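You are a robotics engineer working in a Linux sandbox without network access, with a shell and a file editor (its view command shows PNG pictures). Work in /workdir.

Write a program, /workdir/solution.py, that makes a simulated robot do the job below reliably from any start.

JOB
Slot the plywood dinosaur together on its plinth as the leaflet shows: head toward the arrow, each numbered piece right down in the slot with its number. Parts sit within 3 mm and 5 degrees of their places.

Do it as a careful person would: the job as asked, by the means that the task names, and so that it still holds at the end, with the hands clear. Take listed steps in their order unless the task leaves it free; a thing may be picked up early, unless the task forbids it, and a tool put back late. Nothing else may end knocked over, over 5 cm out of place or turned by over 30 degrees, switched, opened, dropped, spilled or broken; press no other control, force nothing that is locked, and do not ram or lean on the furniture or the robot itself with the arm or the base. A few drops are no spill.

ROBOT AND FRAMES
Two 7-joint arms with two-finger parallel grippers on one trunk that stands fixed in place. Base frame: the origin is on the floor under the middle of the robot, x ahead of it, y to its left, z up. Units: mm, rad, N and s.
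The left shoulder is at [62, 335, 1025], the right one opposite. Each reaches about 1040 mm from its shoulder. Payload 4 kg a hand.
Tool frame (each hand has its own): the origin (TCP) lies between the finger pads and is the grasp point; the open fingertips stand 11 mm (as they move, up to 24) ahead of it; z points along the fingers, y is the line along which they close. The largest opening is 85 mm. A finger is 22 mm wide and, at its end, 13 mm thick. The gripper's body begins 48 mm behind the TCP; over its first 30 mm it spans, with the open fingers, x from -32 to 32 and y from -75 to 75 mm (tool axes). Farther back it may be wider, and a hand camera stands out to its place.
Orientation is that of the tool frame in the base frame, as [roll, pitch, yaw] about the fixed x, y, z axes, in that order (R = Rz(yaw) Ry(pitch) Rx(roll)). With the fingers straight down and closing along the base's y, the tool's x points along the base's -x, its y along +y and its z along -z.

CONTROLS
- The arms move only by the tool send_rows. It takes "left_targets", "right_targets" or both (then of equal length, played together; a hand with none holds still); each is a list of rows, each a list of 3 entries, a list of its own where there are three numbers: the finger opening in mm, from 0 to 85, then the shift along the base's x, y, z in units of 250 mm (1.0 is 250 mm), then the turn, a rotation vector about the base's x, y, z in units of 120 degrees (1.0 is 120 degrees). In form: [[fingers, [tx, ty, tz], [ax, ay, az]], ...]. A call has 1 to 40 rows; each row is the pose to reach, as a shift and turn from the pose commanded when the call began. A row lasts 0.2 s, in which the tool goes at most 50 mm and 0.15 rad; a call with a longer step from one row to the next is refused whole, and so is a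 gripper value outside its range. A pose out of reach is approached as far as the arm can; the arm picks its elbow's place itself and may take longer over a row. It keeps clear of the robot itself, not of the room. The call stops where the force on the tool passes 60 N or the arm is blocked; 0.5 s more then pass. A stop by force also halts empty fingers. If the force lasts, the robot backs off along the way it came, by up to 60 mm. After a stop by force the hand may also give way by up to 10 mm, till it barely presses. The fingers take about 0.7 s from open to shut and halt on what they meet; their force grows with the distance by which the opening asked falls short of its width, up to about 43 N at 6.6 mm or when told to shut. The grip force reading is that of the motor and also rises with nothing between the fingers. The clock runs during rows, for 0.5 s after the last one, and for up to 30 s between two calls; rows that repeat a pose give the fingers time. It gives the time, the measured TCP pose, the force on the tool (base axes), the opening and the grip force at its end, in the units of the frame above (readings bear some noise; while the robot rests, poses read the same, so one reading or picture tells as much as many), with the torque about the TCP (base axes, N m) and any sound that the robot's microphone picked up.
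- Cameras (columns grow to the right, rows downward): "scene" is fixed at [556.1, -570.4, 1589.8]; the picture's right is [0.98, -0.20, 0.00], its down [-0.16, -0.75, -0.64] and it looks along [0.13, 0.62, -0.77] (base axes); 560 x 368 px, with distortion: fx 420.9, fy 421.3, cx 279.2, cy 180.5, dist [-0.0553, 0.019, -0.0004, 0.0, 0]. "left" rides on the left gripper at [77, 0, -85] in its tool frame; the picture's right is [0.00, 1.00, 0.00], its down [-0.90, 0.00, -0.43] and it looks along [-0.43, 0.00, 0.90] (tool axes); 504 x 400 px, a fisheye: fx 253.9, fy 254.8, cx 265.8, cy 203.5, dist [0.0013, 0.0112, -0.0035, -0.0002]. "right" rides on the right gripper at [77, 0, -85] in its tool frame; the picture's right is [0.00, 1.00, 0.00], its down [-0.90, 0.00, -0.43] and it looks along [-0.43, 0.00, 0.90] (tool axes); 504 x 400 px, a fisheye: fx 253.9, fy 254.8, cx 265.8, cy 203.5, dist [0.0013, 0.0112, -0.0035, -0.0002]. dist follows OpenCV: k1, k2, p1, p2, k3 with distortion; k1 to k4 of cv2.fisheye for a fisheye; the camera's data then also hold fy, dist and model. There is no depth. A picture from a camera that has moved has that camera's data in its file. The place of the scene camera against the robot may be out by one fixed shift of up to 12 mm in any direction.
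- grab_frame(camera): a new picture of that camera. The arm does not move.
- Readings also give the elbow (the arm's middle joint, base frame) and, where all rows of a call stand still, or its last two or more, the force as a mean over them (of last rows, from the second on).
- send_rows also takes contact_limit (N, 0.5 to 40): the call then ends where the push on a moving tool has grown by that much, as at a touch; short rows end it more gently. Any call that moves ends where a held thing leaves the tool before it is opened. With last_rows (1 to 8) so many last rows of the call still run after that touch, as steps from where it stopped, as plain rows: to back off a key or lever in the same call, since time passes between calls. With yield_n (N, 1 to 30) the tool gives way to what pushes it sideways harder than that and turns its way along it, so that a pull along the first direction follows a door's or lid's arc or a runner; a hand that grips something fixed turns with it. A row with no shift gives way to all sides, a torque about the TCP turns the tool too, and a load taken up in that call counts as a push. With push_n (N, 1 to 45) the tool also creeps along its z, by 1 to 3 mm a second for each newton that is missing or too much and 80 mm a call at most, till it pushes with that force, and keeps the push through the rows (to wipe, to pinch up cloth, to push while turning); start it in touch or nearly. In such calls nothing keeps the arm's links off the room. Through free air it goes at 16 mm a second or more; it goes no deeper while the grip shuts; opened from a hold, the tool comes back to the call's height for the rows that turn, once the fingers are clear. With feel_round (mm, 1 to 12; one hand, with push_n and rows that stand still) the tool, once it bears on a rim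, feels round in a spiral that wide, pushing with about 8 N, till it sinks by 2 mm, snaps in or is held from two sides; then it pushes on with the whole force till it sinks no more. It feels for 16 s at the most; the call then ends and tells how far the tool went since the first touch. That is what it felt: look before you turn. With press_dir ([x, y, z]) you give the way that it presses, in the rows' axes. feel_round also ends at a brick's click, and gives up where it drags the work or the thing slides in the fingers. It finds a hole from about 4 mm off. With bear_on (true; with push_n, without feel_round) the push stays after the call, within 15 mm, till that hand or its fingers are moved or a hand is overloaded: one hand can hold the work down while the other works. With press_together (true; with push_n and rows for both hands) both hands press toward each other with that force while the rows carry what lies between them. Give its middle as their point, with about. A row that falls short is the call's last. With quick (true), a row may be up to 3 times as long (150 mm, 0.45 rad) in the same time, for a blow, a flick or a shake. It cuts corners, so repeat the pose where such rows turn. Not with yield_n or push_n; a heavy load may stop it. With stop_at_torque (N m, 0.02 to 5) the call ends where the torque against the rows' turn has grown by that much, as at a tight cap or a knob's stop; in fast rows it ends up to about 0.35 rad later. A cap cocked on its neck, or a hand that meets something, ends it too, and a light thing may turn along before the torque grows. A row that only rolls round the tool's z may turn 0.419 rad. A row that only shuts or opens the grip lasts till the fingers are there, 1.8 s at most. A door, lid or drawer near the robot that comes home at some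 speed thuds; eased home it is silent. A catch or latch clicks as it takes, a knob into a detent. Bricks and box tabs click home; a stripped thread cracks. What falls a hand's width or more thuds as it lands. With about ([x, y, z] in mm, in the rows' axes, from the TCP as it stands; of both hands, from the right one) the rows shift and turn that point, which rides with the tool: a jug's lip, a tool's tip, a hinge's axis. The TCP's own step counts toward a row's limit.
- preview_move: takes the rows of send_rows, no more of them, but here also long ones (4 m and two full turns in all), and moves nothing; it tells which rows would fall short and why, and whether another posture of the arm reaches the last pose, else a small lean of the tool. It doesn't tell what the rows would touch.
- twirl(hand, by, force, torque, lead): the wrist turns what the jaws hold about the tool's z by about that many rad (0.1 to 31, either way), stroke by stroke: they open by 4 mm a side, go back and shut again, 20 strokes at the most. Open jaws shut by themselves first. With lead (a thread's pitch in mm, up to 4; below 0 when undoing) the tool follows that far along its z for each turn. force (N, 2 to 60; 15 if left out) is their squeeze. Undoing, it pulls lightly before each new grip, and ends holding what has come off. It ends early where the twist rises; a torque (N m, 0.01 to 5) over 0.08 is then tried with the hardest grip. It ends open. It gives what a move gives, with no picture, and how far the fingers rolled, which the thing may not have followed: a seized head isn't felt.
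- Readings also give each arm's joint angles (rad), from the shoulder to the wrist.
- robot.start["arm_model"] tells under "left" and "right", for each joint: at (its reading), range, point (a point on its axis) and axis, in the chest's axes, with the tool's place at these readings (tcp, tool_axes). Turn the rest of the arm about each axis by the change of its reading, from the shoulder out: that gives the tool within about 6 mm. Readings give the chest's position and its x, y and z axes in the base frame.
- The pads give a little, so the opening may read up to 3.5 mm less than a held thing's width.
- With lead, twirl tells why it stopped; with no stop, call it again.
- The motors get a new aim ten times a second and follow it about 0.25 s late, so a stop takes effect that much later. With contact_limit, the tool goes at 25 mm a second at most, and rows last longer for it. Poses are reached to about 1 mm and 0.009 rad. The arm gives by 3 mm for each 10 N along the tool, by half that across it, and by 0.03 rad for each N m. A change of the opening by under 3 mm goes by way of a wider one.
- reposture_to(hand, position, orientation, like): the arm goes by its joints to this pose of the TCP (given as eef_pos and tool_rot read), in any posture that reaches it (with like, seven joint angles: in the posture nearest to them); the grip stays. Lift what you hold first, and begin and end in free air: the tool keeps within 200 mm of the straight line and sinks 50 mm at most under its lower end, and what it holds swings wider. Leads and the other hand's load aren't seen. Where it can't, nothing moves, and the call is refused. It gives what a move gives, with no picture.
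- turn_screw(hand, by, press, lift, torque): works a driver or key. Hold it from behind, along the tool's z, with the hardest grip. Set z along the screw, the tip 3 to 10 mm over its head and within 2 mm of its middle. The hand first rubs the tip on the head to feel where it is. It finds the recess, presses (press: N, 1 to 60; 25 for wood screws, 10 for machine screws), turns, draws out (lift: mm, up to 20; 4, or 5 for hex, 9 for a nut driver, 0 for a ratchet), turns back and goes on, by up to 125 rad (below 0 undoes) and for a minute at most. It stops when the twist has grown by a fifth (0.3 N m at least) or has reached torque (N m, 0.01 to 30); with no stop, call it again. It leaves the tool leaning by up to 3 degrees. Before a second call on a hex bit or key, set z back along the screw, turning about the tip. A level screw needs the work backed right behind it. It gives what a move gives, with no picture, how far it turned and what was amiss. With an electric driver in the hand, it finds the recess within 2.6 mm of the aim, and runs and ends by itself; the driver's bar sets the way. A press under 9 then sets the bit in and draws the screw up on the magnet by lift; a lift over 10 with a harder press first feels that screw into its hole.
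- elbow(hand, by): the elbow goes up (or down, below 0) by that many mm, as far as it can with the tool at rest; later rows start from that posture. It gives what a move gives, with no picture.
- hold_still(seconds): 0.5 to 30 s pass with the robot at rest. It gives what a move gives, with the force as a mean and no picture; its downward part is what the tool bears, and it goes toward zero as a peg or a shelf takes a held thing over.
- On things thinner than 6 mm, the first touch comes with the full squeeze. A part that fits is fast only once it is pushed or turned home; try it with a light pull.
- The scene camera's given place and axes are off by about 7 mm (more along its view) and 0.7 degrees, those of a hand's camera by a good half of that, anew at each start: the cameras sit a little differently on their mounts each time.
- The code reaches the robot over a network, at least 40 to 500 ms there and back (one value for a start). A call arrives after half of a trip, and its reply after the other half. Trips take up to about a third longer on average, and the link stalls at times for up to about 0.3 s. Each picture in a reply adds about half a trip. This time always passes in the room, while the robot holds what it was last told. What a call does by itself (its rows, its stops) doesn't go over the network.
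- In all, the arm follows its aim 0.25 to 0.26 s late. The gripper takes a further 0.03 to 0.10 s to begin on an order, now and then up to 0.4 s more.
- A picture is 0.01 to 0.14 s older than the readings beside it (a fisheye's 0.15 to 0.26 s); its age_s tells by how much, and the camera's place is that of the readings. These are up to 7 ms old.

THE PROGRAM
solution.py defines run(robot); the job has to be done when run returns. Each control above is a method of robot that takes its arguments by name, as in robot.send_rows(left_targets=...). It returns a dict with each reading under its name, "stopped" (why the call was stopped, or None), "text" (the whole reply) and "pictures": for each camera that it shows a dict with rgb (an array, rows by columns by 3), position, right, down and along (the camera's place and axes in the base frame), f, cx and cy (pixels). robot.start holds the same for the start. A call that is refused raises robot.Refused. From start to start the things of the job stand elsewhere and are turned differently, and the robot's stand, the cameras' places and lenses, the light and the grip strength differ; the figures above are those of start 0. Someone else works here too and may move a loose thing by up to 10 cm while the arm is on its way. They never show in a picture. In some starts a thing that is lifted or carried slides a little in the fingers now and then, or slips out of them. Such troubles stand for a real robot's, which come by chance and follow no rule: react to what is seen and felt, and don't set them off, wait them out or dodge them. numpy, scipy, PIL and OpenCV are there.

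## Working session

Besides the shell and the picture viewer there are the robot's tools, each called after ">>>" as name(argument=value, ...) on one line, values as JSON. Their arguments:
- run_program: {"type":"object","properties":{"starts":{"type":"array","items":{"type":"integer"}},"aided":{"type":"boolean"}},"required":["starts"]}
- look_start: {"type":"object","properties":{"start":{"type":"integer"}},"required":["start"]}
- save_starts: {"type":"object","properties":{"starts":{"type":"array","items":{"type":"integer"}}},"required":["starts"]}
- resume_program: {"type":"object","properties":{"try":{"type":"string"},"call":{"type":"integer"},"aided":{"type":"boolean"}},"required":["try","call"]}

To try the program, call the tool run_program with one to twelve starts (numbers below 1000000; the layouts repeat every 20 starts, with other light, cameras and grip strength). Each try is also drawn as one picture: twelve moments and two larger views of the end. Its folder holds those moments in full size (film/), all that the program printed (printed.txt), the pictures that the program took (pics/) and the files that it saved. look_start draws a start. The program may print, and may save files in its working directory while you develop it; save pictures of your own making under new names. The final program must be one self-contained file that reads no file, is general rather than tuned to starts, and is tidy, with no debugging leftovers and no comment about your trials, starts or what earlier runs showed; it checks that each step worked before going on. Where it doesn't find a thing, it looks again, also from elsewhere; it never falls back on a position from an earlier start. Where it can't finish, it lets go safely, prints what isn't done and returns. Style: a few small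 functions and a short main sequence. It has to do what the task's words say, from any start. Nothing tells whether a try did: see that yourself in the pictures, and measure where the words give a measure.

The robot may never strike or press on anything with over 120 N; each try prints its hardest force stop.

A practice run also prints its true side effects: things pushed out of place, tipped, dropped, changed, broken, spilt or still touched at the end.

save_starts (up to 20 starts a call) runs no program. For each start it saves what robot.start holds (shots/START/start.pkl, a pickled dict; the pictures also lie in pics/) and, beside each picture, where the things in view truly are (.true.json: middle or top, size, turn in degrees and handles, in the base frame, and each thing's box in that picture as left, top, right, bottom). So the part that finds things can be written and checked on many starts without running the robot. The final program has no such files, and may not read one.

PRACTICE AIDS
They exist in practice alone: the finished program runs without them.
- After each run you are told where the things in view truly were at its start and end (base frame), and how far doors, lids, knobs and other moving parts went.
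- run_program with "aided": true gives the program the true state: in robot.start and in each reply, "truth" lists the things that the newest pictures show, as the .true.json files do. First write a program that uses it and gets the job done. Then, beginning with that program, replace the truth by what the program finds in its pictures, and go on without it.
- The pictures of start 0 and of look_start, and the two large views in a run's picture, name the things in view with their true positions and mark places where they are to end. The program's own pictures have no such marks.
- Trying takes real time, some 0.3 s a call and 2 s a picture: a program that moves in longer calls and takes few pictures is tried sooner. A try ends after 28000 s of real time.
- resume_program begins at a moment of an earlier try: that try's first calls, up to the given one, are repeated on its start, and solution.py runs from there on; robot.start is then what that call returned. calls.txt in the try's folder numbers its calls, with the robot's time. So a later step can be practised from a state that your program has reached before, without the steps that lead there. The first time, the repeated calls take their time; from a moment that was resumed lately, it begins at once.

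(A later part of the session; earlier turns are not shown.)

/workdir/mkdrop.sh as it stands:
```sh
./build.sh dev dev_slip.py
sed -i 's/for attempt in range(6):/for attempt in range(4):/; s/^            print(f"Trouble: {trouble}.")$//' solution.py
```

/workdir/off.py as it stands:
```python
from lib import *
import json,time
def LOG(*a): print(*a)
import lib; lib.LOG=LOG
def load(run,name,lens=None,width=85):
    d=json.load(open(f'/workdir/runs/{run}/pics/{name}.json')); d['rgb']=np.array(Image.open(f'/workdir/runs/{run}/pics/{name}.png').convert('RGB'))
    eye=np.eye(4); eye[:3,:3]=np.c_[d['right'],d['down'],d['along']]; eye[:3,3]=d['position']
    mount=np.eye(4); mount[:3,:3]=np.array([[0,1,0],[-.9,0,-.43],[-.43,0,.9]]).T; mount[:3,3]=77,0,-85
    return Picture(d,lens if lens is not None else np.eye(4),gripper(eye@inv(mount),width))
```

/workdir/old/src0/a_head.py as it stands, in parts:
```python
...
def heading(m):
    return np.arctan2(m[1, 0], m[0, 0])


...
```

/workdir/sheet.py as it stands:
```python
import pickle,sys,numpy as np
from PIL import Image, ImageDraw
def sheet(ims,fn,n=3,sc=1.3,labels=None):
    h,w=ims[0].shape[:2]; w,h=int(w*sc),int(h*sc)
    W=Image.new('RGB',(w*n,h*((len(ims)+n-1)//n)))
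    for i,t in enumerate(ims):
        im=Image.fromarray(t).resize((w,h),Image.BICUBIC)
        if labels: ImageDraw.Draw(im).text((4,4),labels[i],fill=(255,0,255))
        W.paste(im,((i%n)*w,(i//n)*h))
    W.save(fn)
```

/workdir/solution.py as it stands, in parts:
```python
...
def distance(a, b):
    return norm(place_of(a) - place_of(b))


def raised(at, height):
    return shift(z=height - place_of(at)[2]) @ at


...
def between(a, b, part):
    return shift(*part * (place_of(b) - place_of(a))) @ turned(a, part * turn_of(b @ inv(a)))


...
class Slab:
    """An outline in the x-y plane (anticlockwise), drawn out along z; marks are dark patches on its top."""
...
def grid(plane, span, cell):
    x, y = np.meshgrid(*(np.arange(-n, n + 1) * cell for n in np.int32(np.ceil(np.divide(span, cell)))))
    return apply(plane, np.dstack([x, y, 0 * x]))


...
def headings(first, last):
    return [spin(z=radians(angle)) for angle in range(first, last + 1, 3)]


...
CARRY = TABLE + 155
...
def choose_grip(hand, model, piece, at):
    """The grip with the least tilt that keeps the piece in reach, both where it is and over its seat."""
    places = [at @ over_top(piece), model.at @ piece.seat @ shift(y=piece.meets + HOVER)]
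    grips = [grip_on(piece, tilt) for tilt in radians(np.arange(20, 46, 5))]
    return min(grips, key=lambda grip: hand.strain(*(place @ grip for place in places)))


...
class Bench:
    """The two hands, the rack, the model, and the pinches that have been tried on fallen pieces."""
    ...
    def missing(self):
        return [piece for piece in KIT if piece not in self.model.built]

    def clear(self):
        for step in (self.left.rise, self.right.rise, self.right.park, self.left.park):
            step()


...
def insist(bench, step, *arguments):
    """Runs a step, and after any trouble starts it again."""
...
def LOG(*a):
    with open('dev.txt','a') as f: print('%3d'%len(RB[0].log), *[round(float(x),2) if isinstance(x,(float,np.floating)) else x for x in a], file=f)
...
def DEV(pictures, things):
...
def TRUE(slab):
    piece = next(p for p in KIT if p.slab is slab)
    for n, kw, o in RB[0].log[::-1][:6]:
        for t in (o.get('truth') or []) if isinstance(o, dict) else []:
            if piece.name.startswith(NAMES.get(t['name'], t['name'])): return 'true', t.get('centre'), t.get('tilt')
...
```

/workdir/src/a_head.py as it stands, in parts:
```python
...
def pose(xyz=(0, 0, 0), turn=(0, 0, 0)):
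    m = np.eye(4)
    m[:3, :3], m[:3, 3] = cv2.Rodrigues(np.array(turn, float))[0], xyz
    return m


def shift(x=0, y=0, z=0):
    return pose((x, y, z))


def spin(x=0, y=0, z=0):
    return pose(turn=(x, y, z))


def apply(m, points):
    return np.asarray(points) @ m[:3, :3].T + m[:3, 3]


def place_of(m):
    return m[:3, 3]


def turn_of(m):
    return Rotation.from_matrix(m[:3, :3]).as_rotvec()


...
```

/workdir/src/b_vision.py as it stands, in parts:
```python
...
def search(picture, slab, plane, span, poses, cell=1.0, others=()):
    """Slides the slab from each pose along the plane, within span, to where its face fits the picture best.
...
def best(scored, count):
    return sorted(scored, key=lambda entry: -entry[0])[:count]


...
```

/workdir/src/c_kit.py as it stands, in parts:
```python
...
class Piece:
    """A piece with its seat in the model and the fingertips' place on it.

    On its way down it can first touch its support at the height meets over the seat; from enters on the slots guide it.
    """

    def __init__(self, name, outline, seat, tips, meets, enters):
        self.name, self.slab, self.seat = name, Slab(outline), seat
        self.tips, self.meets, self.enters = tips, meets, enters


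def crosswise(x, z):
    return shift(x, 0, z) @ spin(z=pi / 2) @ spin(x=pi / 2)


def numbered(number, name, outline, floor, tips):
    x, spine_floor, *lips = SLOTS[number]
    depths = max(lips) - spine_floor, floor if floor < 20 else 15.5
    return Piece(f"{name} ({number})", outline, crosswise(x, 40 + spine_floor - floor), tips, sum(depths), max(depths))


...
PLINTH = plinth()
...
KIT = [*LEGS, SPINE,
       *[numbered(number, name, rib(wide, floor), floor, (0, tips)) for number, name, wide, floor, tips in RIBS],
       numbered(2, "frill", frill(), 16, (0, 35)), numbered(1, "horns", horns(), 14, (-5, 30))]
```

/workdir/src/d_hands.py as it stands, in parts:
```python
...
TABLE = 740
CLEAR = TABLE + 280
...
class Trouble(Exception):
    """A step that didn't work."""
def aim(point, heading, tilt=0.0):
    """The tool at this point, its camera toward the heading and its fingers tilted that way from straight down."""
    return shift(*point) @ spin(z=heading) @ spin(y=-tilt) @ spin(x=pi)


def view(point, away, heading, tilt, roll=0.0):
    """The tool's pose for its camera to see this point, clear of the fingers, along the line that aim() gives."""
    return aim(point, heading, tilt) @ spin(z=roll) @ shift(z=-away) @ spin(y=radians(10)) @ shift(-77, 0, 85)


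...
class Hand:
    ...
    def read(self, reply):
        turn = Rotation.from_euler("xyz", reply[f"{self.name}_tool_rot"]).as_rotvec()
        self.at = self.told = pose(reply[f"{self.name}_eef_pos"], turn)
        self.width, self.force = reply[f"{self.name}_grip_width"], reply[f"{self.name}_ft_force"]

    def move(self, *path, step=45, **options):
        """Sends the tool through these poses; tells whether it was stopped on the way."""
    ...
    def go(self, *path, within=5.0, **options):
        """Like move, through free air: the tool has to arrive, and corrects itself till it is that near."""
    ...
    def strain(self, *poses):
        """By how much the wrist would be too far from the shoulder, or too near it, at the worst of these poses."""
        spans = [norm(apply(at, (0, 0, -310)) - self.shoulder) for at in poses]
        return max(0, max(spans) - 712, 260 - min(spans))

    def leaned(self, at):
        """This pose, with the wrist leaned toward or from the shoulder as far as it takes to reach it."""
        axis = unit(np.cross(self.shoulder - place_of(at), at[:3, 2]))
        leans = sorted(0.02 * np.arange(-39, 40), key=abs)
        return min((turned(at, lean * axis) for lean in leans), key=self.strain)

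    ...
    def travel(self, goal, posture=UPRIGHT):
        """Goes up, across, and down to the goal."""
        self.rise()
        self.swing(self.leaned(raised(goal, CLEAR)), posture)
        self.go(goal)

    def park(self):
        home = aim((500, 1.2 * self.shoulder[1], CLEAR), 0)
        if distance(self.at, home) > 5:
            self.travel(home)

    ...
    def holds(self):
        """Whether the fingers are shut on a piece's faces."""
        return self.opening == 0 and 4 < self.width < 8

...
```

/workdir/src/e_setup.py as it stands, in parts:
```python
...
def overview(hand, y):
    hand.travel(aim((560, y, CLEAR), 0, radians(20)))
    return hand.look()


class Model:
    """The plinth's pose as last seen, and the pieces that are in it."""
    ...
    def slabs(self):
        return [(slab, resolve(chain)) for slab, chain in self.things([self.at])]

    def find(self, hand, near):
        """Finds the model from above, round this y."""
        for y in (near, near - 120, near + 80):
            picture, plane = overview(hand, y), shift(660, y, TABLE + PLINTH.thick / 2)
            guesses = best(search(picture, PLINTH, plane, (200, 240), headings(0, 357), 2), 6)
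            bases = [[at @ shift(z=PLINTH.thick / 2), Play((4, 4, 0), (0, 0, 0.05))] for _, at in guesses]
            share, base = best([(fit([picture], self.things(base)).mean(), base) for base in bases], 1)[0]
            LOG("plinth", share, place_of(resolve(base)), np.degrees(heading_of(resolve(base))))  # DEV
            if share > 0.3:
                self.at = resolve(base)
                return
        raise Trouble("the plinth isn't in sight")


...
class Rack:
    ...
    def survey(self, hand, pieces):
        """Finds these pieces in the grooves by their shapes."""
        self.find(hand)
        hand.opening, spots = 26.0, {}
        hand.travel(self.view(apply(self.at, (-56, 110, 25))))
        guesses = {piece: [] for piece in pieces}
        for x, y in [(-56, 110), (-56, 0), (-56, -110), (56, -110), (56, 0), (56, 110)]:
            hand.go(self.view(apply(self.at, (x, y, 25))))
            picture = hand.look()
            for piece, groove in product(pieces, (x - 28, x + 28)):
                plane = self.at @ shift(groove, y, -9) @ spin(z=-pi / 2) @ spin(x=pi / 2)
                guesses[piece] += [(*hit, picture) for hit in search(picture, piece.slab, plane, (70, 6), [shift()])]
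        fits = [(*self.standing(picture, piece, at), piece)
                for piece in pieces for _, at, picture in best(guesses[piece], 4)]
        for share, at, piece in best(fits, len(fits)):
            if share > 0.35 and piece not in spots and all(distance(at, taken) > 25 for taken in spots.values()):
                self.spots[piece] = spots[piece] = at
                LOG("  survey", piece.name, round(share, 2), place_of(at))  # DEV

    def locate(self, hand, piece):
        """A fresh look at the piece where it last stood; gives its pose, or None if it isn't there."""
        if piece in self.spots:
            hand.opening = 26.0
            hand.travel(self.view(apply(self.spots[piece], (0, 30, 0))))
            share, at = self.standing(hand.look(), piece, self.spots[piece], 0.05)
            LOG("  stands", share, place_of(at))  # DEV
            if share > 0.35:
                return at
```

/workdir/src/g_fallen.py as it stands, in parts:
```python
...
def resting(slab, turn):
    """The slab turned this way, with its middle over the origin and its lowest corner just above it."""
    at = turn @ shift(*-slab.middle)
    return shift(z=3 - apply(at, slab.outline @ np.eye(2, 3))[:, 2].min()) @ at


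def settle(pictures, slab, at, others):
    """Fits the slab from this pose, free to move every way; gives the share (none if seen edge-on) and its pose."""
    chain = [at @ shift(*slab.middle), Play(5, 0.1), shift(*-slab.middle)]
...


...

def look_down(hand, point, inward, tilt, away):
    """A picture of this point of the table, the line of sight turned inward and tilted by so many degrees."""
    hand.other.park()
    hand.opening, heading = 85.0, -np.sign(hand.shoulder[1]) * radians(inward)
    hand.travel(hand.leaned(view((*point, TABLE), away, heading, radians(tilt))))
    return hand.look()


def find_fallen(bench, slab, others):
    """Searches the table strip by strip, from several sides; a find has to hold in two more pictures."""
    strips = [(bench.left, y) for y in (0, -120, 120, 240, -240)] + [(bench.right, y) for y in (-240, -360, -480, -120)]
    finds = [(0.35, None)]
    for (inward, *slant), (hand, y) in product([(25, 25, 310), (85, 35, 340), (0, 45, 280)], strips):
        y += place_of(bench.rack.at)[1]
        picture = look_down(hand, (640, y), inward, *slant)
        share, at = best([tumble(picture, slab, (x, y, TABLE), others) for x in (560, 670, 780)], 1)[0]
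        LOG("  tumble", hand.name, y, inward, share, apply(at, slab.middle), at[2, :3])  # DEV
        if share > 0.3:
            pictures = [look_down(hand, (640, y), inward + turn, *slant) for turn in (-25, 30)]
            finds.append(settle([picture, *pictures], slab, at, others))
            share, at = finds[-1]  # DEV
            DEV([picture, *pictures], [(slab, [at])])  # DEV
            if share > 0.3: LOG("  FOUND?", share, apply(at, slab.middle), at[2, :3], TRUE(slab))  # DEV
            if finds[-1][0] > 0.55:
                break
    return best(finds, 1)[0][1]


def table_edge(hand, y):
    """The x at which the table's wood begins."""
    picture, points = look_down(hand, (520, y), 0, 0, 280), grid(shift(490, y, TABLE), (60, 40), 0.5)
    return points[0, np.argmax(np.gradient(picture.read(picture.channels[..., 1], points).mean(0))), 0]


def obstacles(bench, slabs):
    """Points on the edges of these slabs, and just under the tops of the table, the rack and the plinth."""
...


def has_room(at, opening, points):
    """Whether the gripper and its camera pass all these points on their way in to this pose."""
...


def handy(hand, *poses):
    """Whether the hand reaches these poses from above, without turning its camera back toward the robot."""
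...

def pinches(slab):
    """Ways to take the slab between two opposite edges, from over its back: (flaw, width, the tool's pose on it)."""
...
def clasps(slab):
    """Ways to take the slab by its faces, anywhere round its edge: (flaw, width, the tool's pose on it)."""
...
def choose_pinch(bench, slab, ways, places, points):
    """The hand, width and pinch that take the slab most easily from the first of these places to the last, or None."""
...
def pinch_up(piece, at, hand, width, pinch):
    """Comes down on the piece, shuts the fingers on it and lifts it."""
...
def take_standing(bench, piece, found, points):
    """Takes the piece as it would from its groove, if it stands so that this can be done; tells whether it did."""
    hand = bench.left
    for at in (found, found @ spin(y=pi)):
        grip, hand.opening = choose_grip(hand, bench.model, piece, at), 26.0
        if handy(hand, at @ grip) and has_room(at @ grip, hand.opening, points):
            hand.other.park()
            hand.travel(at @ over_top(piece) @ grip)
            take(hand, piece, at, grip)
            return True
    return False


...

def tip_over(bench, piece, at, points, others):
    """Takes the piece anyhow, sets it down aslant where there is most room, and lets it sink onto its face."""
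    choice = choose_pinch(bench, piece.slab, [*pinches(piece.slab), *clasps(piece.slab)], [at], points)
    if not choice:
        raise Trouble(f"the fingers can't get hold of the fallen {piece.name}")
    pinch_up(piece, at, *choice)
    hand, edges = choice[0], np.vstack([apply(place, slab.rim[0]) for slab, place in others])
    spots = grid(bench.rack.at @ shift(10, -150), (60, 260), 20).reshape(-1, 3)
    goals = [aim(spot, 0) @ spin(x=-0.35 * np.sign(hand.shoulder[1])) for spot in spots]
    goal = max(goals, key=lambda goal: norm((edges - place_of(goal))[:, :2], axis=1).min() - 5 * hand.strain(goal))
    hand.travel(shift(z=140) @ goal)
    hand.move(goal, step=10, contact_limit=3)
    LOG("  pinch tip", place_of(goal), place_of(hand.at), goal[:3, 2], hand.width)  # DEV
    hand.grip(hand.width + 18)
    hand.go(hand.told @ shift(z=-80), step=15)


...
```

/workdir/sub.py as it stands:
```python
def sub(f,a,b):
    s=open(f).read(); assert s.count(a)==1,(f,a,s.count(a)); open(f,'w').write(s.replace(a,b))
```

```bash
cd /workdir && for f in runs/0[123]*_start*/dev.txt; do awk -v f=$f '/  stands/{s=$3; n=$1} /picked/{ if (s!="" && s<0.58) print f, n, s, $0; s=""}' $f; done | cut -c1-110 | sort -k3,3n | head -24; for f in runs/0[123]*_start*/dev.txt; do grep -h "  survey" $f; done | awk '{for(i=1;i<=NF;i++) if ($i ~ /^0\.[0-9]+$/) {printf "%.1f\n",$i; break}}' | sort | uniq -c
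```

```text
runs/024_start0/dev.txt 898 0.0 969   picked large tail bone (8) 6.0 [ 0.64 -0.86 -0.1 ] [ 0. 42.  0.]
runs/024_start1/dev.txt 330 0.02 396   picked chest rib (4) 5.9 [-0.22  0.34 -0.2 ] [ 0. 42.  0.]
runs/027_start11/dev.txt 150 0.02 193   picked fore legs 5.8 [-0.56  0.14  0.2 ] [ 0. 42.  0.]
runs/024_start0/dev.txt 374 0.03 437   picked chest rib (4) 6.1 [1.18 0.44 0.3 ] [ 0. 42.  0.]
runs/032_start42/dev.txt 222 0.03 263   picked fore legs 6.0 [-0.36 -0.56  0.  ] [ 0. 42.  0.]
runs/026_start8/dev.txt 353 0.04 396   picked chest rib (4) 6.0 [-1.02 -0.96 -0.2 ] [ 0. 42.  0.]
runs/026_start8/dev.txt 697 0.04 749   picked loin rib (7) 6.0 [ 0.34 -0.36  1.4 ] [ 0. 42.  0.]
runs/032_start42/dev.txt 563 0.04 783   picked hind legs 5.9 [-0.06  0.84 -0.1 ] [ 0. 42.  0.]
runs/025_start3/dev.txt 193 0.05 269   picked fore legs 5.9 [ 0.23 -0.78  0.58] [ 0. 20.  0.]
runs/028_start30/dev.txt 223 0.05 360   picked hind legs 6.3 [-0.26  0.64  0.2 ] [ 0. 42.  0.]
runs/032_start44/dev.txt 323 0.05 362   picked fore legs 6.2 [-0.56  0.44  0.6 ] [ 0. 42.  0.]
runs/024_start2/dev.txt 546 0.06 624   picked chest rib (4) 5.9 [ 0.58 -0.56  1.1 ] [ 0. 42.  0.]
runs/026_start10/dev.txt 342 0.06 375   picked chest rib (4) 6.1 [-0.38  1.23  0.44] [ 0. 20.  0.]
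runs/024_start1/dev.txt 476 0.07 542   picked belly rib (5) 0.1 [0.02 0.24 0.1 ] [ 0. 42.  0.]
runs/032_start44/dev.txt 920 0.07 965   picked hind legs 6.0 [-0.96 -0.06  1.1 ] [ 0. 42.  0.]
runs/026_start10/dev.txt 834 0.08 884   picked small tail bone (9) 6.5 [ 0.14  0.54 -0.4 ] [ 0. 42.  0.]
runs/028_start31/dev.txt 301 0.08 344   picked belly rib (5) 5.8 [-0.28  0.14  0.3 ] [ 0. 42.  0.]
runs/024_start0/dev.txt 515 0.09 554   picked belly rib (5) 6.0 [-0.15  1.13  0.22] [ 0. 20.  0.]
runs/024_start0/dev.txt 243 0.1 306   picked shoulder rib (3) 6.1 [-0.36  0.84 -0.2 ] [ 0. 42.  0.]
runs/026_start8/dev.txt 1255 0.11 1313   picked frill (2) 6.1 [-1.06  0.44  0.2 ] [ 0. 42.  0.]
runs/028_start28/dev.txt 415 0.11 454   picked flank rib (6) 5.9 [-0.02 -0.66  0.6 ] [ 0. 42.  0.]
runs/032_start42/dev.txt 1088 0.11 1133   picked belly rib (5) 5.7 [-0.48 -1.56  0.3 ] [ 0. 42.  0.]
runs/024_start0/dev.txt 1106 0.12 1183   picked frill (2) 6.0 [-0.96  1.24  1.1 ] [ 0. 42.  0.]
runs/024_start1/dev.txt 672 0.12 746   picked flank rib (6) 6.1 [ 0.28 -0.46  0.7 ] [ 0. 42.  0.]
     19 0.4
    101 0.5
     40 0.6
     95 0.7
    571 0.8
    736 0.9
```

```bash
cd /workdir && for f in runs/0[123]*_start*/dev.txt; do awk -v f=$f '/  stands/{s=$3; n=$1} /picked/{ if (s!="" && s>0.33) print s, $3,$4, $(NF>12?6:5); s=""}' $f; done | sort -n | awk '{k=$2" "$3; c[k]++; if (c[k]<=4) m[k]=m[k]" "$1} END{for(k in m) print k, c[k], m[k]}'; for f in runs/0[123]*_start*/dev.txt; do grep -h "  survey" $f; done | sed 's/ *[0-9]*   survey //' | awk '{for(i=1;i<=NF;i++) if ($i ~ /^0\.[0-9]+$/) {print $i, $1, $2; break}}' | sort -n | awk '{k=$2; c[k]++; if (c[k]<=5) m[k]=m[k]" "$1} END{for(k in m) print k, c[k], m[k]}'
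```

```text
spine 6.2 8  0.89 0.89 0.9 0.9
spine 5.7 4  0.86 0.86 0.88 0.91
flank rib 51  0.82 0.83 0.85 0.86
belly rib 52  0.8 0.82 0.82 0.82
spine 5.8 2  0.9 0.93
horns (1) 42  0.82 0.82 0.83 0.84
spine 6.3 1  0.8
spine 5.9 16  0.83 0.83 0.83 0.85
spine 6.5 1  0.92
large tail 46  0.69 0.72 0.76 0.76
chest rib 55  0.77 0.77 0.77 0.77
frill (2) 42  0.71 0.72 0.72 0.72
shoulder rib 58  0.79 0.82 0.82 0.83
loin rib 49  0.73 0.74 0.77 0.79
spine 6.0 16  0.84 0.85 0.87 0.89
hind legs 68  0.49 0.49 0.49 0.51
fore legs 73  0.48 0.48 0.49 0.51
small tail 50  0.39 0.43 0.44 0.63
spine 6.1 12  0.86 0.88 0.89 0.9
frill 162  0.66 0.66 0.68 0.68 0.68
chest 120  0.78 0.78 0.79 0.8 0.8
small 167  0.37 0.4 0.61 0.62 0.63
hind 79  0.42 0.43 0.43 0.44 0.45
fore 73  0.4 0.42 0.42 0.43 0.43
large 158  0.39 0.68 0.69 0.69 0.69
belly 122  0.36 0.37 0.4 0.81 0.81
spine 106  0.58 0.75 0.77 0.78 0.78
loin 156  0.68 0.7 0.7 0.7 0.71
horns 169  0.36 0.77 0.77 0.78 0.81
flank 142  0.72 0.72 0.76 0.76 0.76
shoulder 108  0.57 0.83 0.84 0.84 0.84
```

```bash
cd /workdir && cat lib.py | head -20; cat build.sh; python - <<'E'
import json,glob
for f in sorted(glob.glob('runs/032_start42/pics/*.json'), key=lambda f:int(f.split('/')[-1].split('_')[0])):
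    n=int(f.split('/')[-1].split('_')[0])
    if 2150<n<2460 and 'true' not in f:
        d=json.load(open(f)); p=d['position']; a=d['along']; t=(740-p[2])/a[2]
        print(f.split('/')[-1][:-5],[round(x) for x in p],[round(p[i]+t*a[i]) for i in range(2)], end='; ')
E
```

```text
import glob
exec(''.join(open(f).read() for f in sorted(glob.glob('/workdir/src/*.py'))))
import pickle
from PIL import Image
from sheet import sheet
def overlay(pic,slabs,sc=3,crop=None,others=()):
    im=cv2.resize(pic.data['rgb'],None,fx=sc,fy=sc,interpolation=cv2.INTER_CUBIC); allp=[]
    for k,(s,at) in enumerate(slabs):
        p,pull,miss,w=pic.match(s,at,[*slabs[:k],*slabs[k+1:],*others],1.5)
        if not len(p): continue
        uv=(pic.project(p)+.5)*sc-.5; allp.append(uv)
        for q,m,ww in zip(uv,miss,w):
            cv2.circle(im,tuple(np.int32(q*4)),4,(0,255,0) if abs(m)<.8 and ww>.3 else (255,0,0),-1,cv2.LINE_AA,2)
    return im
np.set_printoptions(suppress=True,linewidth=200,precision=2)
class Run:
    def __init__(s,name):
        s.start,s.L=pickle.load(open(f'/workdir/runs/{name}/log.pkl','rb'))
        s.pics=[i for i,(n,kw,o) in enumerate(s.L) if n=='grab_frame']
    def hands(s,i):
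#!/bin/bash
# build.sh final | dev [extra files]
if [ "$1" = final ]; then cat src/*.py | grep -v '# DEV$' | python -c "import sys;print(sys.stdin.read().rstrip())" > solution.py
else shift; cat src/*.py dev_log.py "$@" > solution.py; fi
python -m pyflakes solution.py 2>/dev/null; python -c "import ast;ast.parse(open('solution.py').read())"; wc -l solution.py
2151_right [523, 52, 1020] [564, 73]; 2157_left [622, 421, 1020] [630, 323]; 2162_left [623, 299, 1021] [631, 200]; 2166_left [624, 536, 1019] [630, 439]; 2170_left [611, 644, 1019] [666, 582]; 2174_left [622, 180, 1017] [630, 83]; 2180_right [622, -206, 1016] [631, -107]; 2184_right [623, -325, 1020] [630, -228]; 2188_right [623, -448, 1019] [631, -350]; 2192_right [623, -89, 1017] [631, 10]; 2208_left [463, 206, 942] [537, 250]; 2212_left [441, 105, 937] [553, 106]; 2216_left [493, 348, 937] [509, 339]; 2220_left [457, 481, 939] [538, 441]; 2234_left [442, -13, 935] [552, -14]; 2253_right [442, -14, 937] [552, -15]; 2257_right [446, -132, 936] [553, -140]; 2271_right [472, -231, 939] [524, -280]; 2279_right [443, 105, 938] [555, 104]; 2288_left [587, -151, 1014] [571, -133]; 2289_right [497, -268, 954] [758, 18]; 2298_right [603, -65, 1127] [567, -63]; 2303_left [556, 250, 943] [727, 323]; 2307_left [604, 201, 1126] [565, 200]; 2311_left [474, 334, 949] [650, 411]; 2313_left [476, 224, 949] [654, 301]; 2315_left [476, 115, 948] [652, 190]; 2318_left [586, 117, 950] [762, 192]; 2321_left [586, 226, 947] [759, 302]; 2323_left [587, 336, 946] [759, 411]; 2327_left [557, 252, 943] [726, 324]; 2331_left [523, 281, 1021] [565, 261]; 2335_left [521, 161, 1023] [564, 141]; 2339_left [521, 400, 1022] [564, 380]; 2343_left [520, 521, 1021] [562, 501]; 2347_left [521, 39, 1018] [563, 19]; 2353_right [522, -71, 1021] [566, -51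]; 2357_right [518, -190, 1022] [562, -170]; 2361_right [519, -309, 1020] [561, -289]; 2365_right [519, 52, 1020] [562, 72]; 2372_left [624, 421, 1020] [632, 322]; 2376_left [625, 302, 1019] [633, 203]; 2380_left [623, 541, 1018] [630, 440]; 2384_left [607, 644, 1015] [662, 583]; 2388_left [623, 182, 1020] [631, 81]; 2394_right [620, -210, 1019] [629, -110]; 2398_right [622, -328, 1018] [631, -231]; 2402_right [624, -450, 1017] [632, -352]; 2406_right [621, -89, 1016] [629, 11]; 2424_left [462, 206, 941] [535, 251]; 2428_left [442, 105, 937] [552, 105]; 2432_left [492, 347, 940] [507, 337]; 2436_left [456, 483, 942] [540, 442]; 2450_left [442, -16, 940] [555, -16]; 
```

```bash
cd /workdir && cp -r src old/src_v8 && python - <<'E'
from sub import sub
g='src/g_fallen.py'
sub(g,'''def look_down(''','''def perch(picture, slab, seat, others):
    """Searches round its seat for a slab that has landed on the model; gives the best share and its pose."""
    turns = 0.15 * Rotation.random(150, 0).as_rotvec()
    poses = [shift(*slab.middle) @ spin(*turn) @ shift(*-slab.middle) for turn in turns]
    guesses = [best(search(picture, slab, seat @ shift(0, 10, z), (25, 25), poses), 3) for z in (-20, -10, 0, 10, 20)]
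    return best([settle([picture], slab, at, others) for _, at in sum(guesses, [])] + [(0, seat)], 1)[0]


def look_down(''')
E
cat > x6.py <<'E'
from off import *
import re,sys
run='032_start42'
line=[l for l in open(f'runs/{run}/dev.txt') if 'LENS' in l][0]
L,R=[np.array(x) for x in eval('['+line.split('LENS')[1].replace(']] [[',']],[[')+']')]
m=Model(); m.at=shift(624.04,-64.79,758)@spin(z=radians(-134.92))
def test(piece,built,names,truth):
    m.built=built; others=m.slabs()[1:]; seat=m.at@piece.seat
    P={n:load(run,n,L if 'left' in n else R) for n in names}
    for n in names:
        t=time.time(); share,at=perch(P[n],piece.slab,seat,others); t=time.time()-t
        s2,a2=settle([P[k] for k in names if k[-4:]==n[-4:]],piece.slab,at,others) if share>0.3 else (0,at)
        print(piece.name,n,round(share,2),apply(at,piece.slab.middle),'->',round(s2,2),apply(a2,piece.slab.middle),place_of(inv(seat)@a2),np.degrees(turn_of(inv(seat)@a2)),truth,round(t,1))
test(KIT[6],KIT[:6],['1298_left','1339_left','1343_left','1347_left','1304_right','1309_right','1313_right','1353_right','1359_right','1363_right'],(603,-87,843))
test(KIT[8],KIT[:6]+[KIT[7]],['2347_left','2388_left','2353_right','2357_right','2361_right','2394_right','2398_right'],(558,-133,837))
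for k in (7,9,10,11):
    test(KIT[k],KIT[:6],['1298_left','1339_left','1304_right','1309_right','1359_right'],None)
E
python x6.py
```

```text
Traceback (most recent call last):
  File "/workdir/x6.py", line 14, in <module>
    test(KIT[6],KIT[:6],['1298_left','1339_left','1343_left','1347_left','1304_right','1309_right','1313_right','1353_right','1359_right','1363_right'],(603,-87,843))
    ~~~~^^^^^^^^^^^^^^^^^^^^^^^^^^^^^^^^^^^^^^^^^^^^^^^^^^^^^^^^^^^^^^^^^^^^^^^^^^^^^^^^^^^^^^^^^^^^^^^^^^^^^^^^^^^^^^^^^^^^^^^^^^^^^^^^^^^^^^^^^^^^^^^^^^^^^^^^^^^^^^
  File "/workdir/x6.py", line 11, in test
    t=time.time(); share,at=perch(P[n],piece.slab,seat,others); t=time.time()-t
                            ~~~~~^^^^^^^^^^^^^^^^^^^^^^^^^^^^^
  File "<string>", line 860, in perch
  File "<string>", line 267, in search
  File "<string>", line 252, in grid
numpy._core._exceptions._ArrayMemoryError: Unable to allocate 2.71 TiB for an array with shape (609919, 609919) and data type float64
```

```bash
cd /workdir && python - <<'E'
import re
s=open('src/g_fallen.py').read()
a=s.index('def perch('); b=s.index('def look_down(')
s=s[:a]+'''def perch(picture, slab, seat, others):
    """Searches round its seat for a slab that has landed on the model; gives the best share and its pose."""
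    poses = [resting(slab, spin(*0.15 * turn) @ spin(*turn_of(seat))) for turn in Rotation.random(200, 0).as_rotvec()]
    planes = [shift(z=height) @ shift(*place_of(seat)) for height in (-3, 7, 17)]
    guesses = [hit for plane in planes for hit in best(search(picture, slab, plane, (20, 20), poses, 1.5), 4)]
    return best([(0, seat), *(settle([picture], slab, at, others) for _, at in guesses)], 1)[0]


'''+s[b:]
open('src/g_fallen.py','w').write(s)
E
python x6.py
```

```text
flank rib (6) 1298_left 0.46 [607.22 -93.49 835.  ] -> 0.46 [602.91 -86.14 843.09] [-0.02 12.17  3.44] [ 9.89  2.54 -0.01] (603, -87, 843) 1.2
flank rib (6) 1339_left 0.45 [601.26 -94.05 841.96] -> 0.45 [602.29 -86.65 842.96] [ 0.03 11.93  4.94] [8.64 0.53 0.03] (603, -87, 843) 3.2
flank rib (6) 1343_left 0.48 [604.46 -93.77 840.13] -> 0.45 [602.59 -86.4  843.01] [-0.02 12.04  4.22] [ 9.23  1.5  -0.04] (603, -87, 843) 2.5
flank rib (6) 1347_left 0.3 [625.59 -60.14 830.6 ] -> 0.0 [625.18 -63.34 838.33] [-0.78 10.3  -8.4 ] [-26.14 -22.15   4.15] (603, -87, 843) 2.3
flank rib (6) 1304_right 0.21 [597.38 -74.4  840.45] -> 0 [597.38 -74.4  840.45] [-3.84 10.25  7.65] [ -1.43 -29.68  15.75] (603, -87, 843) 1.0
flank rib (6) 1309_right 0.39 [607.23 -80.21 835.05] -> 0.53 [602.53 -87.14 843.66] [ 0.36 12.57  5.53] [ 7.9   0.59 -0.3 ] (603, -87, 843) 1.9
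flank rib (6) 1313_right 0.54 [602.21 -88.46 844.49] -> 0.53 [602.53 -87.16 843.71] [ 0.38 12.61  5.55] [ 7.9   0.57 -0.28] (603, -87, 843) 3.3
flank rib (6) 1353_right 0.39 [621.94 -61.02 837.69] -> 0.32 [622.35 -62.04 833.81] [ -8.04   2.84 -23.57] [ 3.43  3.03 -8.58] (603, -87, 843) 1.3
flank rib (6) 1359_right 0.43 [601.87 -79.87 839.12] -> 0.53 [602.53 -87.14 843.68] [ 0.36 12.59  5.53] [ 7.9   0.59 -0.3 ] (603, -87, 843) 3.3
flank rib (6) 1363_right 0.43 [602.45 -69.69 834.46] -> 0.19 [606.03 -78.9  840.44] [ 4.26  9.9  -0.55] [  5.35 -12.29  12.03] (603, -87, 843) 5.6
large tail bone (8) 2347_left 0.38 [ 557.01 -137.94  838.26] -> 0.57 [ 557.31 -132.91  838.71] [ 2.33 13.4   3.25] [12.81 -1.24  3.56] (558, -133, 837) 1.2
large tail bone (8) 2388_left 0.37 [ 557.78 -127.97  846.91] -> 0.51 [ 557.19 -132.92  840.07] [ 3.55 14.59  4.94] [ 8.87 -1.64  6.82] (558, -133, 837) 2.3
large tail bone (8) 2353_right 0.24 [ 571.44 -118.38  842.75] -> 0 [ 571.44 -118.38  842.75] [-1.04 18.4  -3.7 ] [-20.87  -0.01  -4.14] (558, -133, 837) 1.1
large tail bone (8) 2357_right 0.25 [ 552.28 -137.78  836.34] -> 0 [ 552.28 -137.78  836.34] [ 1.29 11.35 21.84] [-16.32  -0.96   1.56] (558, -133, 837) 1.4
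large tail bone (8) 2361_right 0.21 [ 556.16 -131.93  828.97] -> 0 [ 556.16 -131.93  828.97] [ 4.42  3.79 11.32] [-9.09 17.72 11.52] (558, -133, 837) 1.9
large tail bone (8) 2394_right 0.53 [ 554.69 -127.44  825.49] -> 0.0 [ 557.09 -133.13  838.43] [ 0.46 13.47  2.1 ] [16.53  0.58 -0.89] (558, -133, 837) 1.2
large tail bone (8) 2398_right 0.3 [ 569.27 -128.87  849.05] -> 0 [ 569.27 -128.87  849.05] [ 1.02 24.02 -6.27] [  8.88   4.39 -13.38] (558, -133, 837) 1.8
loin rib (7) 1298_left 0.44 [600.92 -84.47 853.1 ] -> 0.39 [599.89 -85.31 848.33] [ -6.14  15.47 -14.23] [ 8.04  1.54 -7.25] None 1.6
loin rib (7) 1339_left 0.34 [599.5  -90.31 851.83] -> 0.43 [599.32 -85.48 847.38] [ -6.44  14.42 -12.96] [ 6.31 -0.91 -7.43] None 3.8
loin rib (7) 1304_right 0.15 [595.32 -88.08 852.29] -> 0 [595.32 -88.08 852.29] [-3.1  20.12  2.7 ] [-16.61  -3.45   2.17] None 1.3
loin rib (7) 1309_right 0.34 [613.87 -80.28 835.15] -> 0.26 [607.27 -85.63 844.66] [  8.06  12.17 -19.83] [10.05 -8.01 10.26] None 1.8
loin rib (7) 1359_right 0.37 [605.93 -83.5  840.61] -> 0.43 [604.06 -88.64 848.86] [  5.59  16.11 -15.97] [10.39 -0.6   5.98] None 2.6
small tail bone (9) 1298_left 0.19 [ 549.43 -133.8   823.35] -> 0 [ 549.43 -133.8   823.35] [-1.26  2.58 -8.58] [  3.87 -12.06   7.43] None 2.1
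small tail bone (9) 1339_left 0.29 [ 554.57 -135.    831.84] -> 0 [ 554.57 -135.    831.84] [ 5.09 11.47 -8.31] [ -3.8  -12.88  13.49] None 2.5
small tail bone (9) 1304_right 0.2 [ 564.77 -126.1   842.43] -> 0 [ 564.77 -126.1   842.43] [  4.17  22.28 -28.9 ] [13.4  12.02  9.37] None 1.1
small tail bone (9) 1309_right 0.26 [ 554.29 -136.21  830.38] -> 0 [ 554.29 -136.21  830.38] [ 0.99 11.14 -0.77] [-23.6   -0.74  -0.01] None 1.2
small tail bone (9) 1359_right 0.43 [ 560.48 -120.85  837.81] -> 0.17 [ 562.23 -125.1   842.16] [ -2.44  22.1  -16.58] [-16.88  -2.52  -3.13] None 1.4
frill (2) 1298_left 0.15 [698.25   9.61 847.04] -> 0 [698.25   9.61 847.04] [ -2.65   5.89 -24.4 ] [  9.6  -24.77  -6.8 ] None 2.1
frill (2) 1339_left 0.16 [683.83  19.57 856.43] -> 0 [683.83  19.57 856.43] [ -4.21  18.11 -22.45] [14.88 -8.65 21.8 ] None 3.1
frill (2) 1304_right 0.16 [670.32 -13.55 837.54] -> 0 [670.32 -13.55 837.54] [-6.37 -3.06  9.41] [15.21 10.63 -3.67] None 3.1
frill (2) 1309_right 0.31 [694.44  11.29 861.25] -> 0.34 [699.11  14.93 859.92] [  3.05  20.96 -34.68] [ 23.11 -21.91   6.51] None 3.4
frill (2) 1359_right 0.48 [683.24   2.43 845.91] -> 0.14 [682.71   3.15 844.08] [0.75 5.33 9.65] [-21.63   3.22  11.93] None 6.5
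horns (1) 1298_left 0.23 [696.97  21.16 866.66] -> 0 [696.97  21.16 866.66] [-8.63 21.07  1.85] [-9.12  7.32  0.14] None 2.4
horns (1) 1339_left 0.23 [692.62  -4.52 845.46] -> 0 [692.62  -4.52 845.46] [ 3.21  0.06 12.3 ] [10.28 12.38 -3.81] None 2.2
horns (1) 1304_right 0.19 [683.79   3.74 866.11] -> 0 [683.79   3.74 866.11] [ 1.12 22.37  8.67] [15.86 10.34 14.33] None 3.5
horns (1) 1309_right 0.48 [693.98  18.28 857.91] -> 0.28 [697.89  21.55 850.33] [ 11.36  12.01 -11.09] [ 18.04 -15.42  35.72] None 4.0
horns (1) 1359_right 0.43 [690.33  -2.21 848.06] -> 0.13 [690.7   -0.9  846.61] [ 7.38  1.95 24.37] [-12.19 -15.3   11.09] None 7.0
```

```bash
cd /workdir && python - <<'E'
from sub import sub
g='src/g_fallen.py'
s=open(g).read()
a=s.index('def perch('); b=s.index('def look_down(')
open(g,'w').write(s[:a]+s[b:])
sub(g,'''    """A picture of this point of the table, the line of sight turned inward and tilted by so many degrees."""''',
'''    """A picture of this point, the line of sight turned inward and tilted by so many degrees."""''')
sub(g,'view((*point, TABLE), away','view(point, away')
sub(g,'''def find_fallen(bench, slab, others):
    """Searches the table strip by strip, from several sides; a find has to hold in two more pictures."""
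    strips = [(bench.left, y) for y in (0, -120, 120, 240, -240)] + [(bench.right, y) for y in (-240, -360, -480, -120)]
    finds = [(0.35, None)]
    for (inward, *slant), (hand, y) in product([(25, 25, 310), (85, 35, 340), (0, 45, 280)], strips):
        y += place_of(bench.rack.at)[1]
        picture = look_down(hand, (640, y), inward, *slant)
''','''def find_perched(bench, slab, seat, others):
    """Searches round its seat for a slab that has landed on the model; gives the best share and its pose."""
    views = [(bench.right, 30), (bench.right, 70), (bench.left, 80), (bench.left, 110)]
    pictures = [look_down(hand, apply(seat, slab.middle), inward, 40, 230) for hand, inward in views]
    poses = [resting(slab, spin(*0.15 * turn) @ spin(*turn_of(seat))) for turn in Rotation.random(200, 0).as_rotvec()]
    guesses = [at for picture, height in product(pictures[::3], (-3, 7, 17))
               for _, at in best(search(picture, slab, shift(*apply(seat, (0, height, 0))), (20, 20), poses, 1.5), 3)]
    return best([settle(pictures, slab, at, others) for at in [seat, *guesses]], 1)[0]


def find_fallen(bench, slab, seat, others):
    """Searches the model, then the table strip by strip; a find has to hold in pictures from several sides."""
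    strips = [(bench.left, y) for y in (0, -120, 120, 240, -240)] + [(bench.right, y) for y in (-240, -360, -480, -120)]
    finds = [(0.35, None), find_perched(bench, slab, seat, others)]
    LOG("  FOUND perched?", finds[1][0], apply(finds[1][1], slab.middle), place_of(inv(seat) @ finds[1][1]), TRUE(slab))  # DEV
    for (inward, *slant), (hand, y) in product([(25, 25, 310), (85, 35, 340), (0, 45, 280)], strips):
        if finds[-1][0] > 0.55:
            break
        y += place_of(bench.rack.at)[1]
        picture = look_down(hand, (640, y, TABLE), inward, *slant)
''')
sub(g,'look_down(hand, (640, y), inward + turn','look_down(hand, (640, y, TABLE), inward + turn')
sub(g,'''            if finds[-1][0] > 0.55:
                break
    return best(finds''','''    return best(finds''')
sub(g,'look_down(hand, (520, y), 0, 0, 280)','look_down(hand, (520, y, TABLE), 0, 0, 280)')
sub(g,'''    for at in (found, found @ spin(y=pi)):
        grip, hand.opening = choose_grip(hand, bench.model, piece, at), 26.0
        if handy(hand, at @ grip) and has_room(at @ grip, hand.opening, points):
            hand.other.park()
''','''    for opening, at in product((26.0, 12.0), (found, found @ spin(y=pi))):
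        grip = choose_grip(hand, bench.model, piece, at)
        if handy(hand, at @ grip) and has_room(at @ grip, opening, points):
            hand.other.park()
            hand.opening = opening
''')
s=open(g).read()
a=s.index('def tip_over(')
s=s[:a]+'''def take_anyhow(bench, piece, at, points):
    choice = choose_pinch(bench, piece.slab, [*pinches(piece.slab), *clasps(piece.slab)], [at], points)
    if choice:
        pinch_up(piece, at, *choice)


def set_down(hand, rack, slabs):
    """Sets what the hand has down aslant, as far from these slabs as can be, and lets it sink onto its face."""
    edges = np.vstack([apply(at, slab.rim[0]) for slab, at in slabs])
    spots = grid(rack.at @ shift(10, -150), (60, 260), 20).reshape(-1, 3)
    goals = [aim(spot, 0) @ spin(x=-0.35 * np.sign(hand.shoulder[1])) for spot in spots]
    goal = max(goals, key=lambda goal: norm((edges - place_of(goal))[:, :2], axis=1).min() - 5 * hand.strain(goal))
    hand.travel(shift(z=140) @ goal)
    hand.move(goal, step=10, contact_limit=3)
    LOG("  pinch tip", place_of(goal), place_of(hand.at), goal[:3, 2], hand.width)  # DEV
    hand.grip(hand.width + 18)
    hand.go(hand.told @ shift(z=-80), step=15)


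def recover(bench, piece):
    """Takes up a piece that is in no groove; tells whether it was found, and elsewhere than in its seat.

    One that can't be taken well as it rests is set down anew for the next attempt.
    """
    racked = [other for other in bench.missing() if other is not piece and other in bench.rack.spots]
    others = bench.model.slabs() + [(other.slab, bench.rack.spots[other]) for other in racked]
    seat = bench.model.at @ piece.seat
    found = find_fallen(bench, piece.slab, seat, others[1:])
    if found is None or distance(found, seat) < 4:
        return False
    at = found if found[2, 2] < 0 else found @ spin(y=pi)
    points = obstacles(bench, [*others[1:], (piece.slab, at)])
    try:
        if not take_standing(bench, piece, at, points) and not take_lying(bench, piece, at, points):
            take_anyhow(bench, piece, at, points)
            raise Trouble(f"the fallen {piece.name} can't be taken well as it rests")
    except Trouble:
        for hand in (bench.left, bench.right):
            if hand.opening == 0 and hand.width > 4:
                set_down(hand, bench.rack, others)
        raise
    bench.left.park()
    return True


'''
open(g,'w').write(s)
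sub('src/d_hands.py','''        home = aim((500, 1.2 * self.shoulder[1], CLEAR), 0)''','''        """Goes out of the way; with a piece in the fingers it stays over the table."""
        home = aim((620 if self.holds() else 500, 1.2 * self.shoulder[1], CLEAR), 0)''')
e='src/e_setup.py'
sub(e,'''        """Finds the model from above, round this y."""
        for y in (near, near - 120, near + 80):
            picture, plane = overview(hand, y), shift(660, y, TABLE + PLINTH.thick / 2)
            guesses = best(search(picture, PLINTH, plane, (200, 240), headings(0, 357), 2), 6)
''','''        """Finds the model from above, round this y; once its pieces hide the arrow, it keeps its rough heading."""
        turns = [turn for turn in headings(0, 357) if not self.built or turn[:, 0] @ self.at[:, 0] > 0]
        for y in (near, near - 120, near + 80):
            picture, plane = overview(hand, y), shift(660, y, TABLE + PLINTH.thick / 2)
            guesses = best(search(picture, PLINTH, plane, (200, 240), turns, 2), 6)
''')
sub(e,'''            if share > 0.35 and piece not in spots and all(''','''            if share > piece.sure and piece not in spots and all(''')
sub(e,'''            if share > 0.35:
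                return at''','''            if share > piece.sure:
                return at''')
c='src/c_kit.py'
sub(c,'''from enters on the slots guide it.
    """

    def __init__(self, name, outline, seat, tips, meets, enters):
        self.name, self.slab, self.seat = name, Slab(outline), seat
        self.tips, self.meets, self.enters = tips, meets, enters
''','''from enters on the slots guide it.
    It counts as seen in a groove when the share sure of its edges fits.
    """

    def __init__(self, name, outline, seat, tips, meets, enters, sure=0.35):
        self.name, self.slab, self.seat = name, Slab(outline), seat
        self.tips, self.meets, self.enters, self.sure = tips, meets, enters, sure
''')
sub(c,'''    return Piece(f"{name} ({number})", outline, crosswise(x, 40 + spine_floor - floor), tips, sum(depths), max(depths))''',
'''    seat = crosswise(x, 40 + spine_floor - floor)
    return Piece(f"{name} ({number})", outline, seat, tips, sum(depths), max(depths), 0.5)''')
E
./build.sh final; awk 'length>120' solution.py
cat > dev_slip.py <<'E'
_carry = carry
RNG = [None]; DONE = set(); FORCE = [False]
def carry(hand, seat):
    k = len(BENCH[0].model.built) + len(SKIPPED)
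    rng = RNG[0]; skip = k in DONE or rng.random() > (PDROP if k > 2 else PLEGS if k < 2 else 0)
    DONE.add(k)
    if skip: return _carry(hand, seat)
    up = hand.leaned(raised(hand.told @ inv(hand.hold), CARRY) @ hand.hold); over = hand.leaned(raised(seat, CARRY) @ hand.hold)
    u = rng.uniform(*URANGE)
    if u < 1: hand.go(between(hand.told, up, u))
    elif u < 2: hand.go(up); hand.go(between(up, over, u - 1))
    else: hand.go(up); hand.go(over); hand.go(between(over, seat @ shift(y=KIT[k].meets + 10) @ hand.hold, u - 2))
    FORCE[0] = rng.random() < PFORCE
    LOG('DROP', KIT[k].name, u, place_of(hand.at), FORCE[0])
    hand.grip(14); hand.grip(0)
    raise Trouble('')
PFORCE, PDROP, PLEGS, URANGE = 0, 0.7, 0.3, (1.93, 2.6)
_standing, _lying, _tip, _tumble = take_standing, take_lying, take_anyhow, tumble
def take_standing(*a): return not FORCE[0] and _standing(*a)
def take_lying(*a): return not FORCE[0] and _lying(*a)
def take_anyhow(*a):
    FORCE[0] = False
    return _tip(*a)
def tumble(picture, slab, point, others):
    t = TRUE(slab)
    if t is None or max(abs(np.subtract(t[1], point)[:2])) > 100: return 0, shift(*point)
    return _tumble(picture, slab, point, others)
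BENCH = [None]; SKIPPED = []
def _run(robot):
    RNG[0] = np.random.default_rng(int(robot.start['pictures']['scene']['rgb'].sum()))
    BENCH[0] = bench = Bench(robot)
    bench.missing = lambda: [p for p in KIT if p not in bench.model.built and p not in SKIPPED]
    insist(bench, set_up)
    LOG('LENS', bench.left.lens.tolist(), bench.right.lens.tolist())
    for piece in KIT:
        bench.pinches = []
        try: insist(bench, build_in, piece)
        except Trouble:
            robot.grab_frame(camera='scene'); LOG('FAILED', piece.name, TRUE(piece.slab)); SKIPPED.append(piece); bench.clear()
            if len(SKIPPED) > 1 or bench.left.holds() or KIT.index(piece) < 3: return
    print([p.name for p in SKIPPED])
E
sed -i 's/range(4)/range(3)/' mkdrop.sh; ./mkdrop.sh
```

```text
1179 solution.py
1310 solution.py
```

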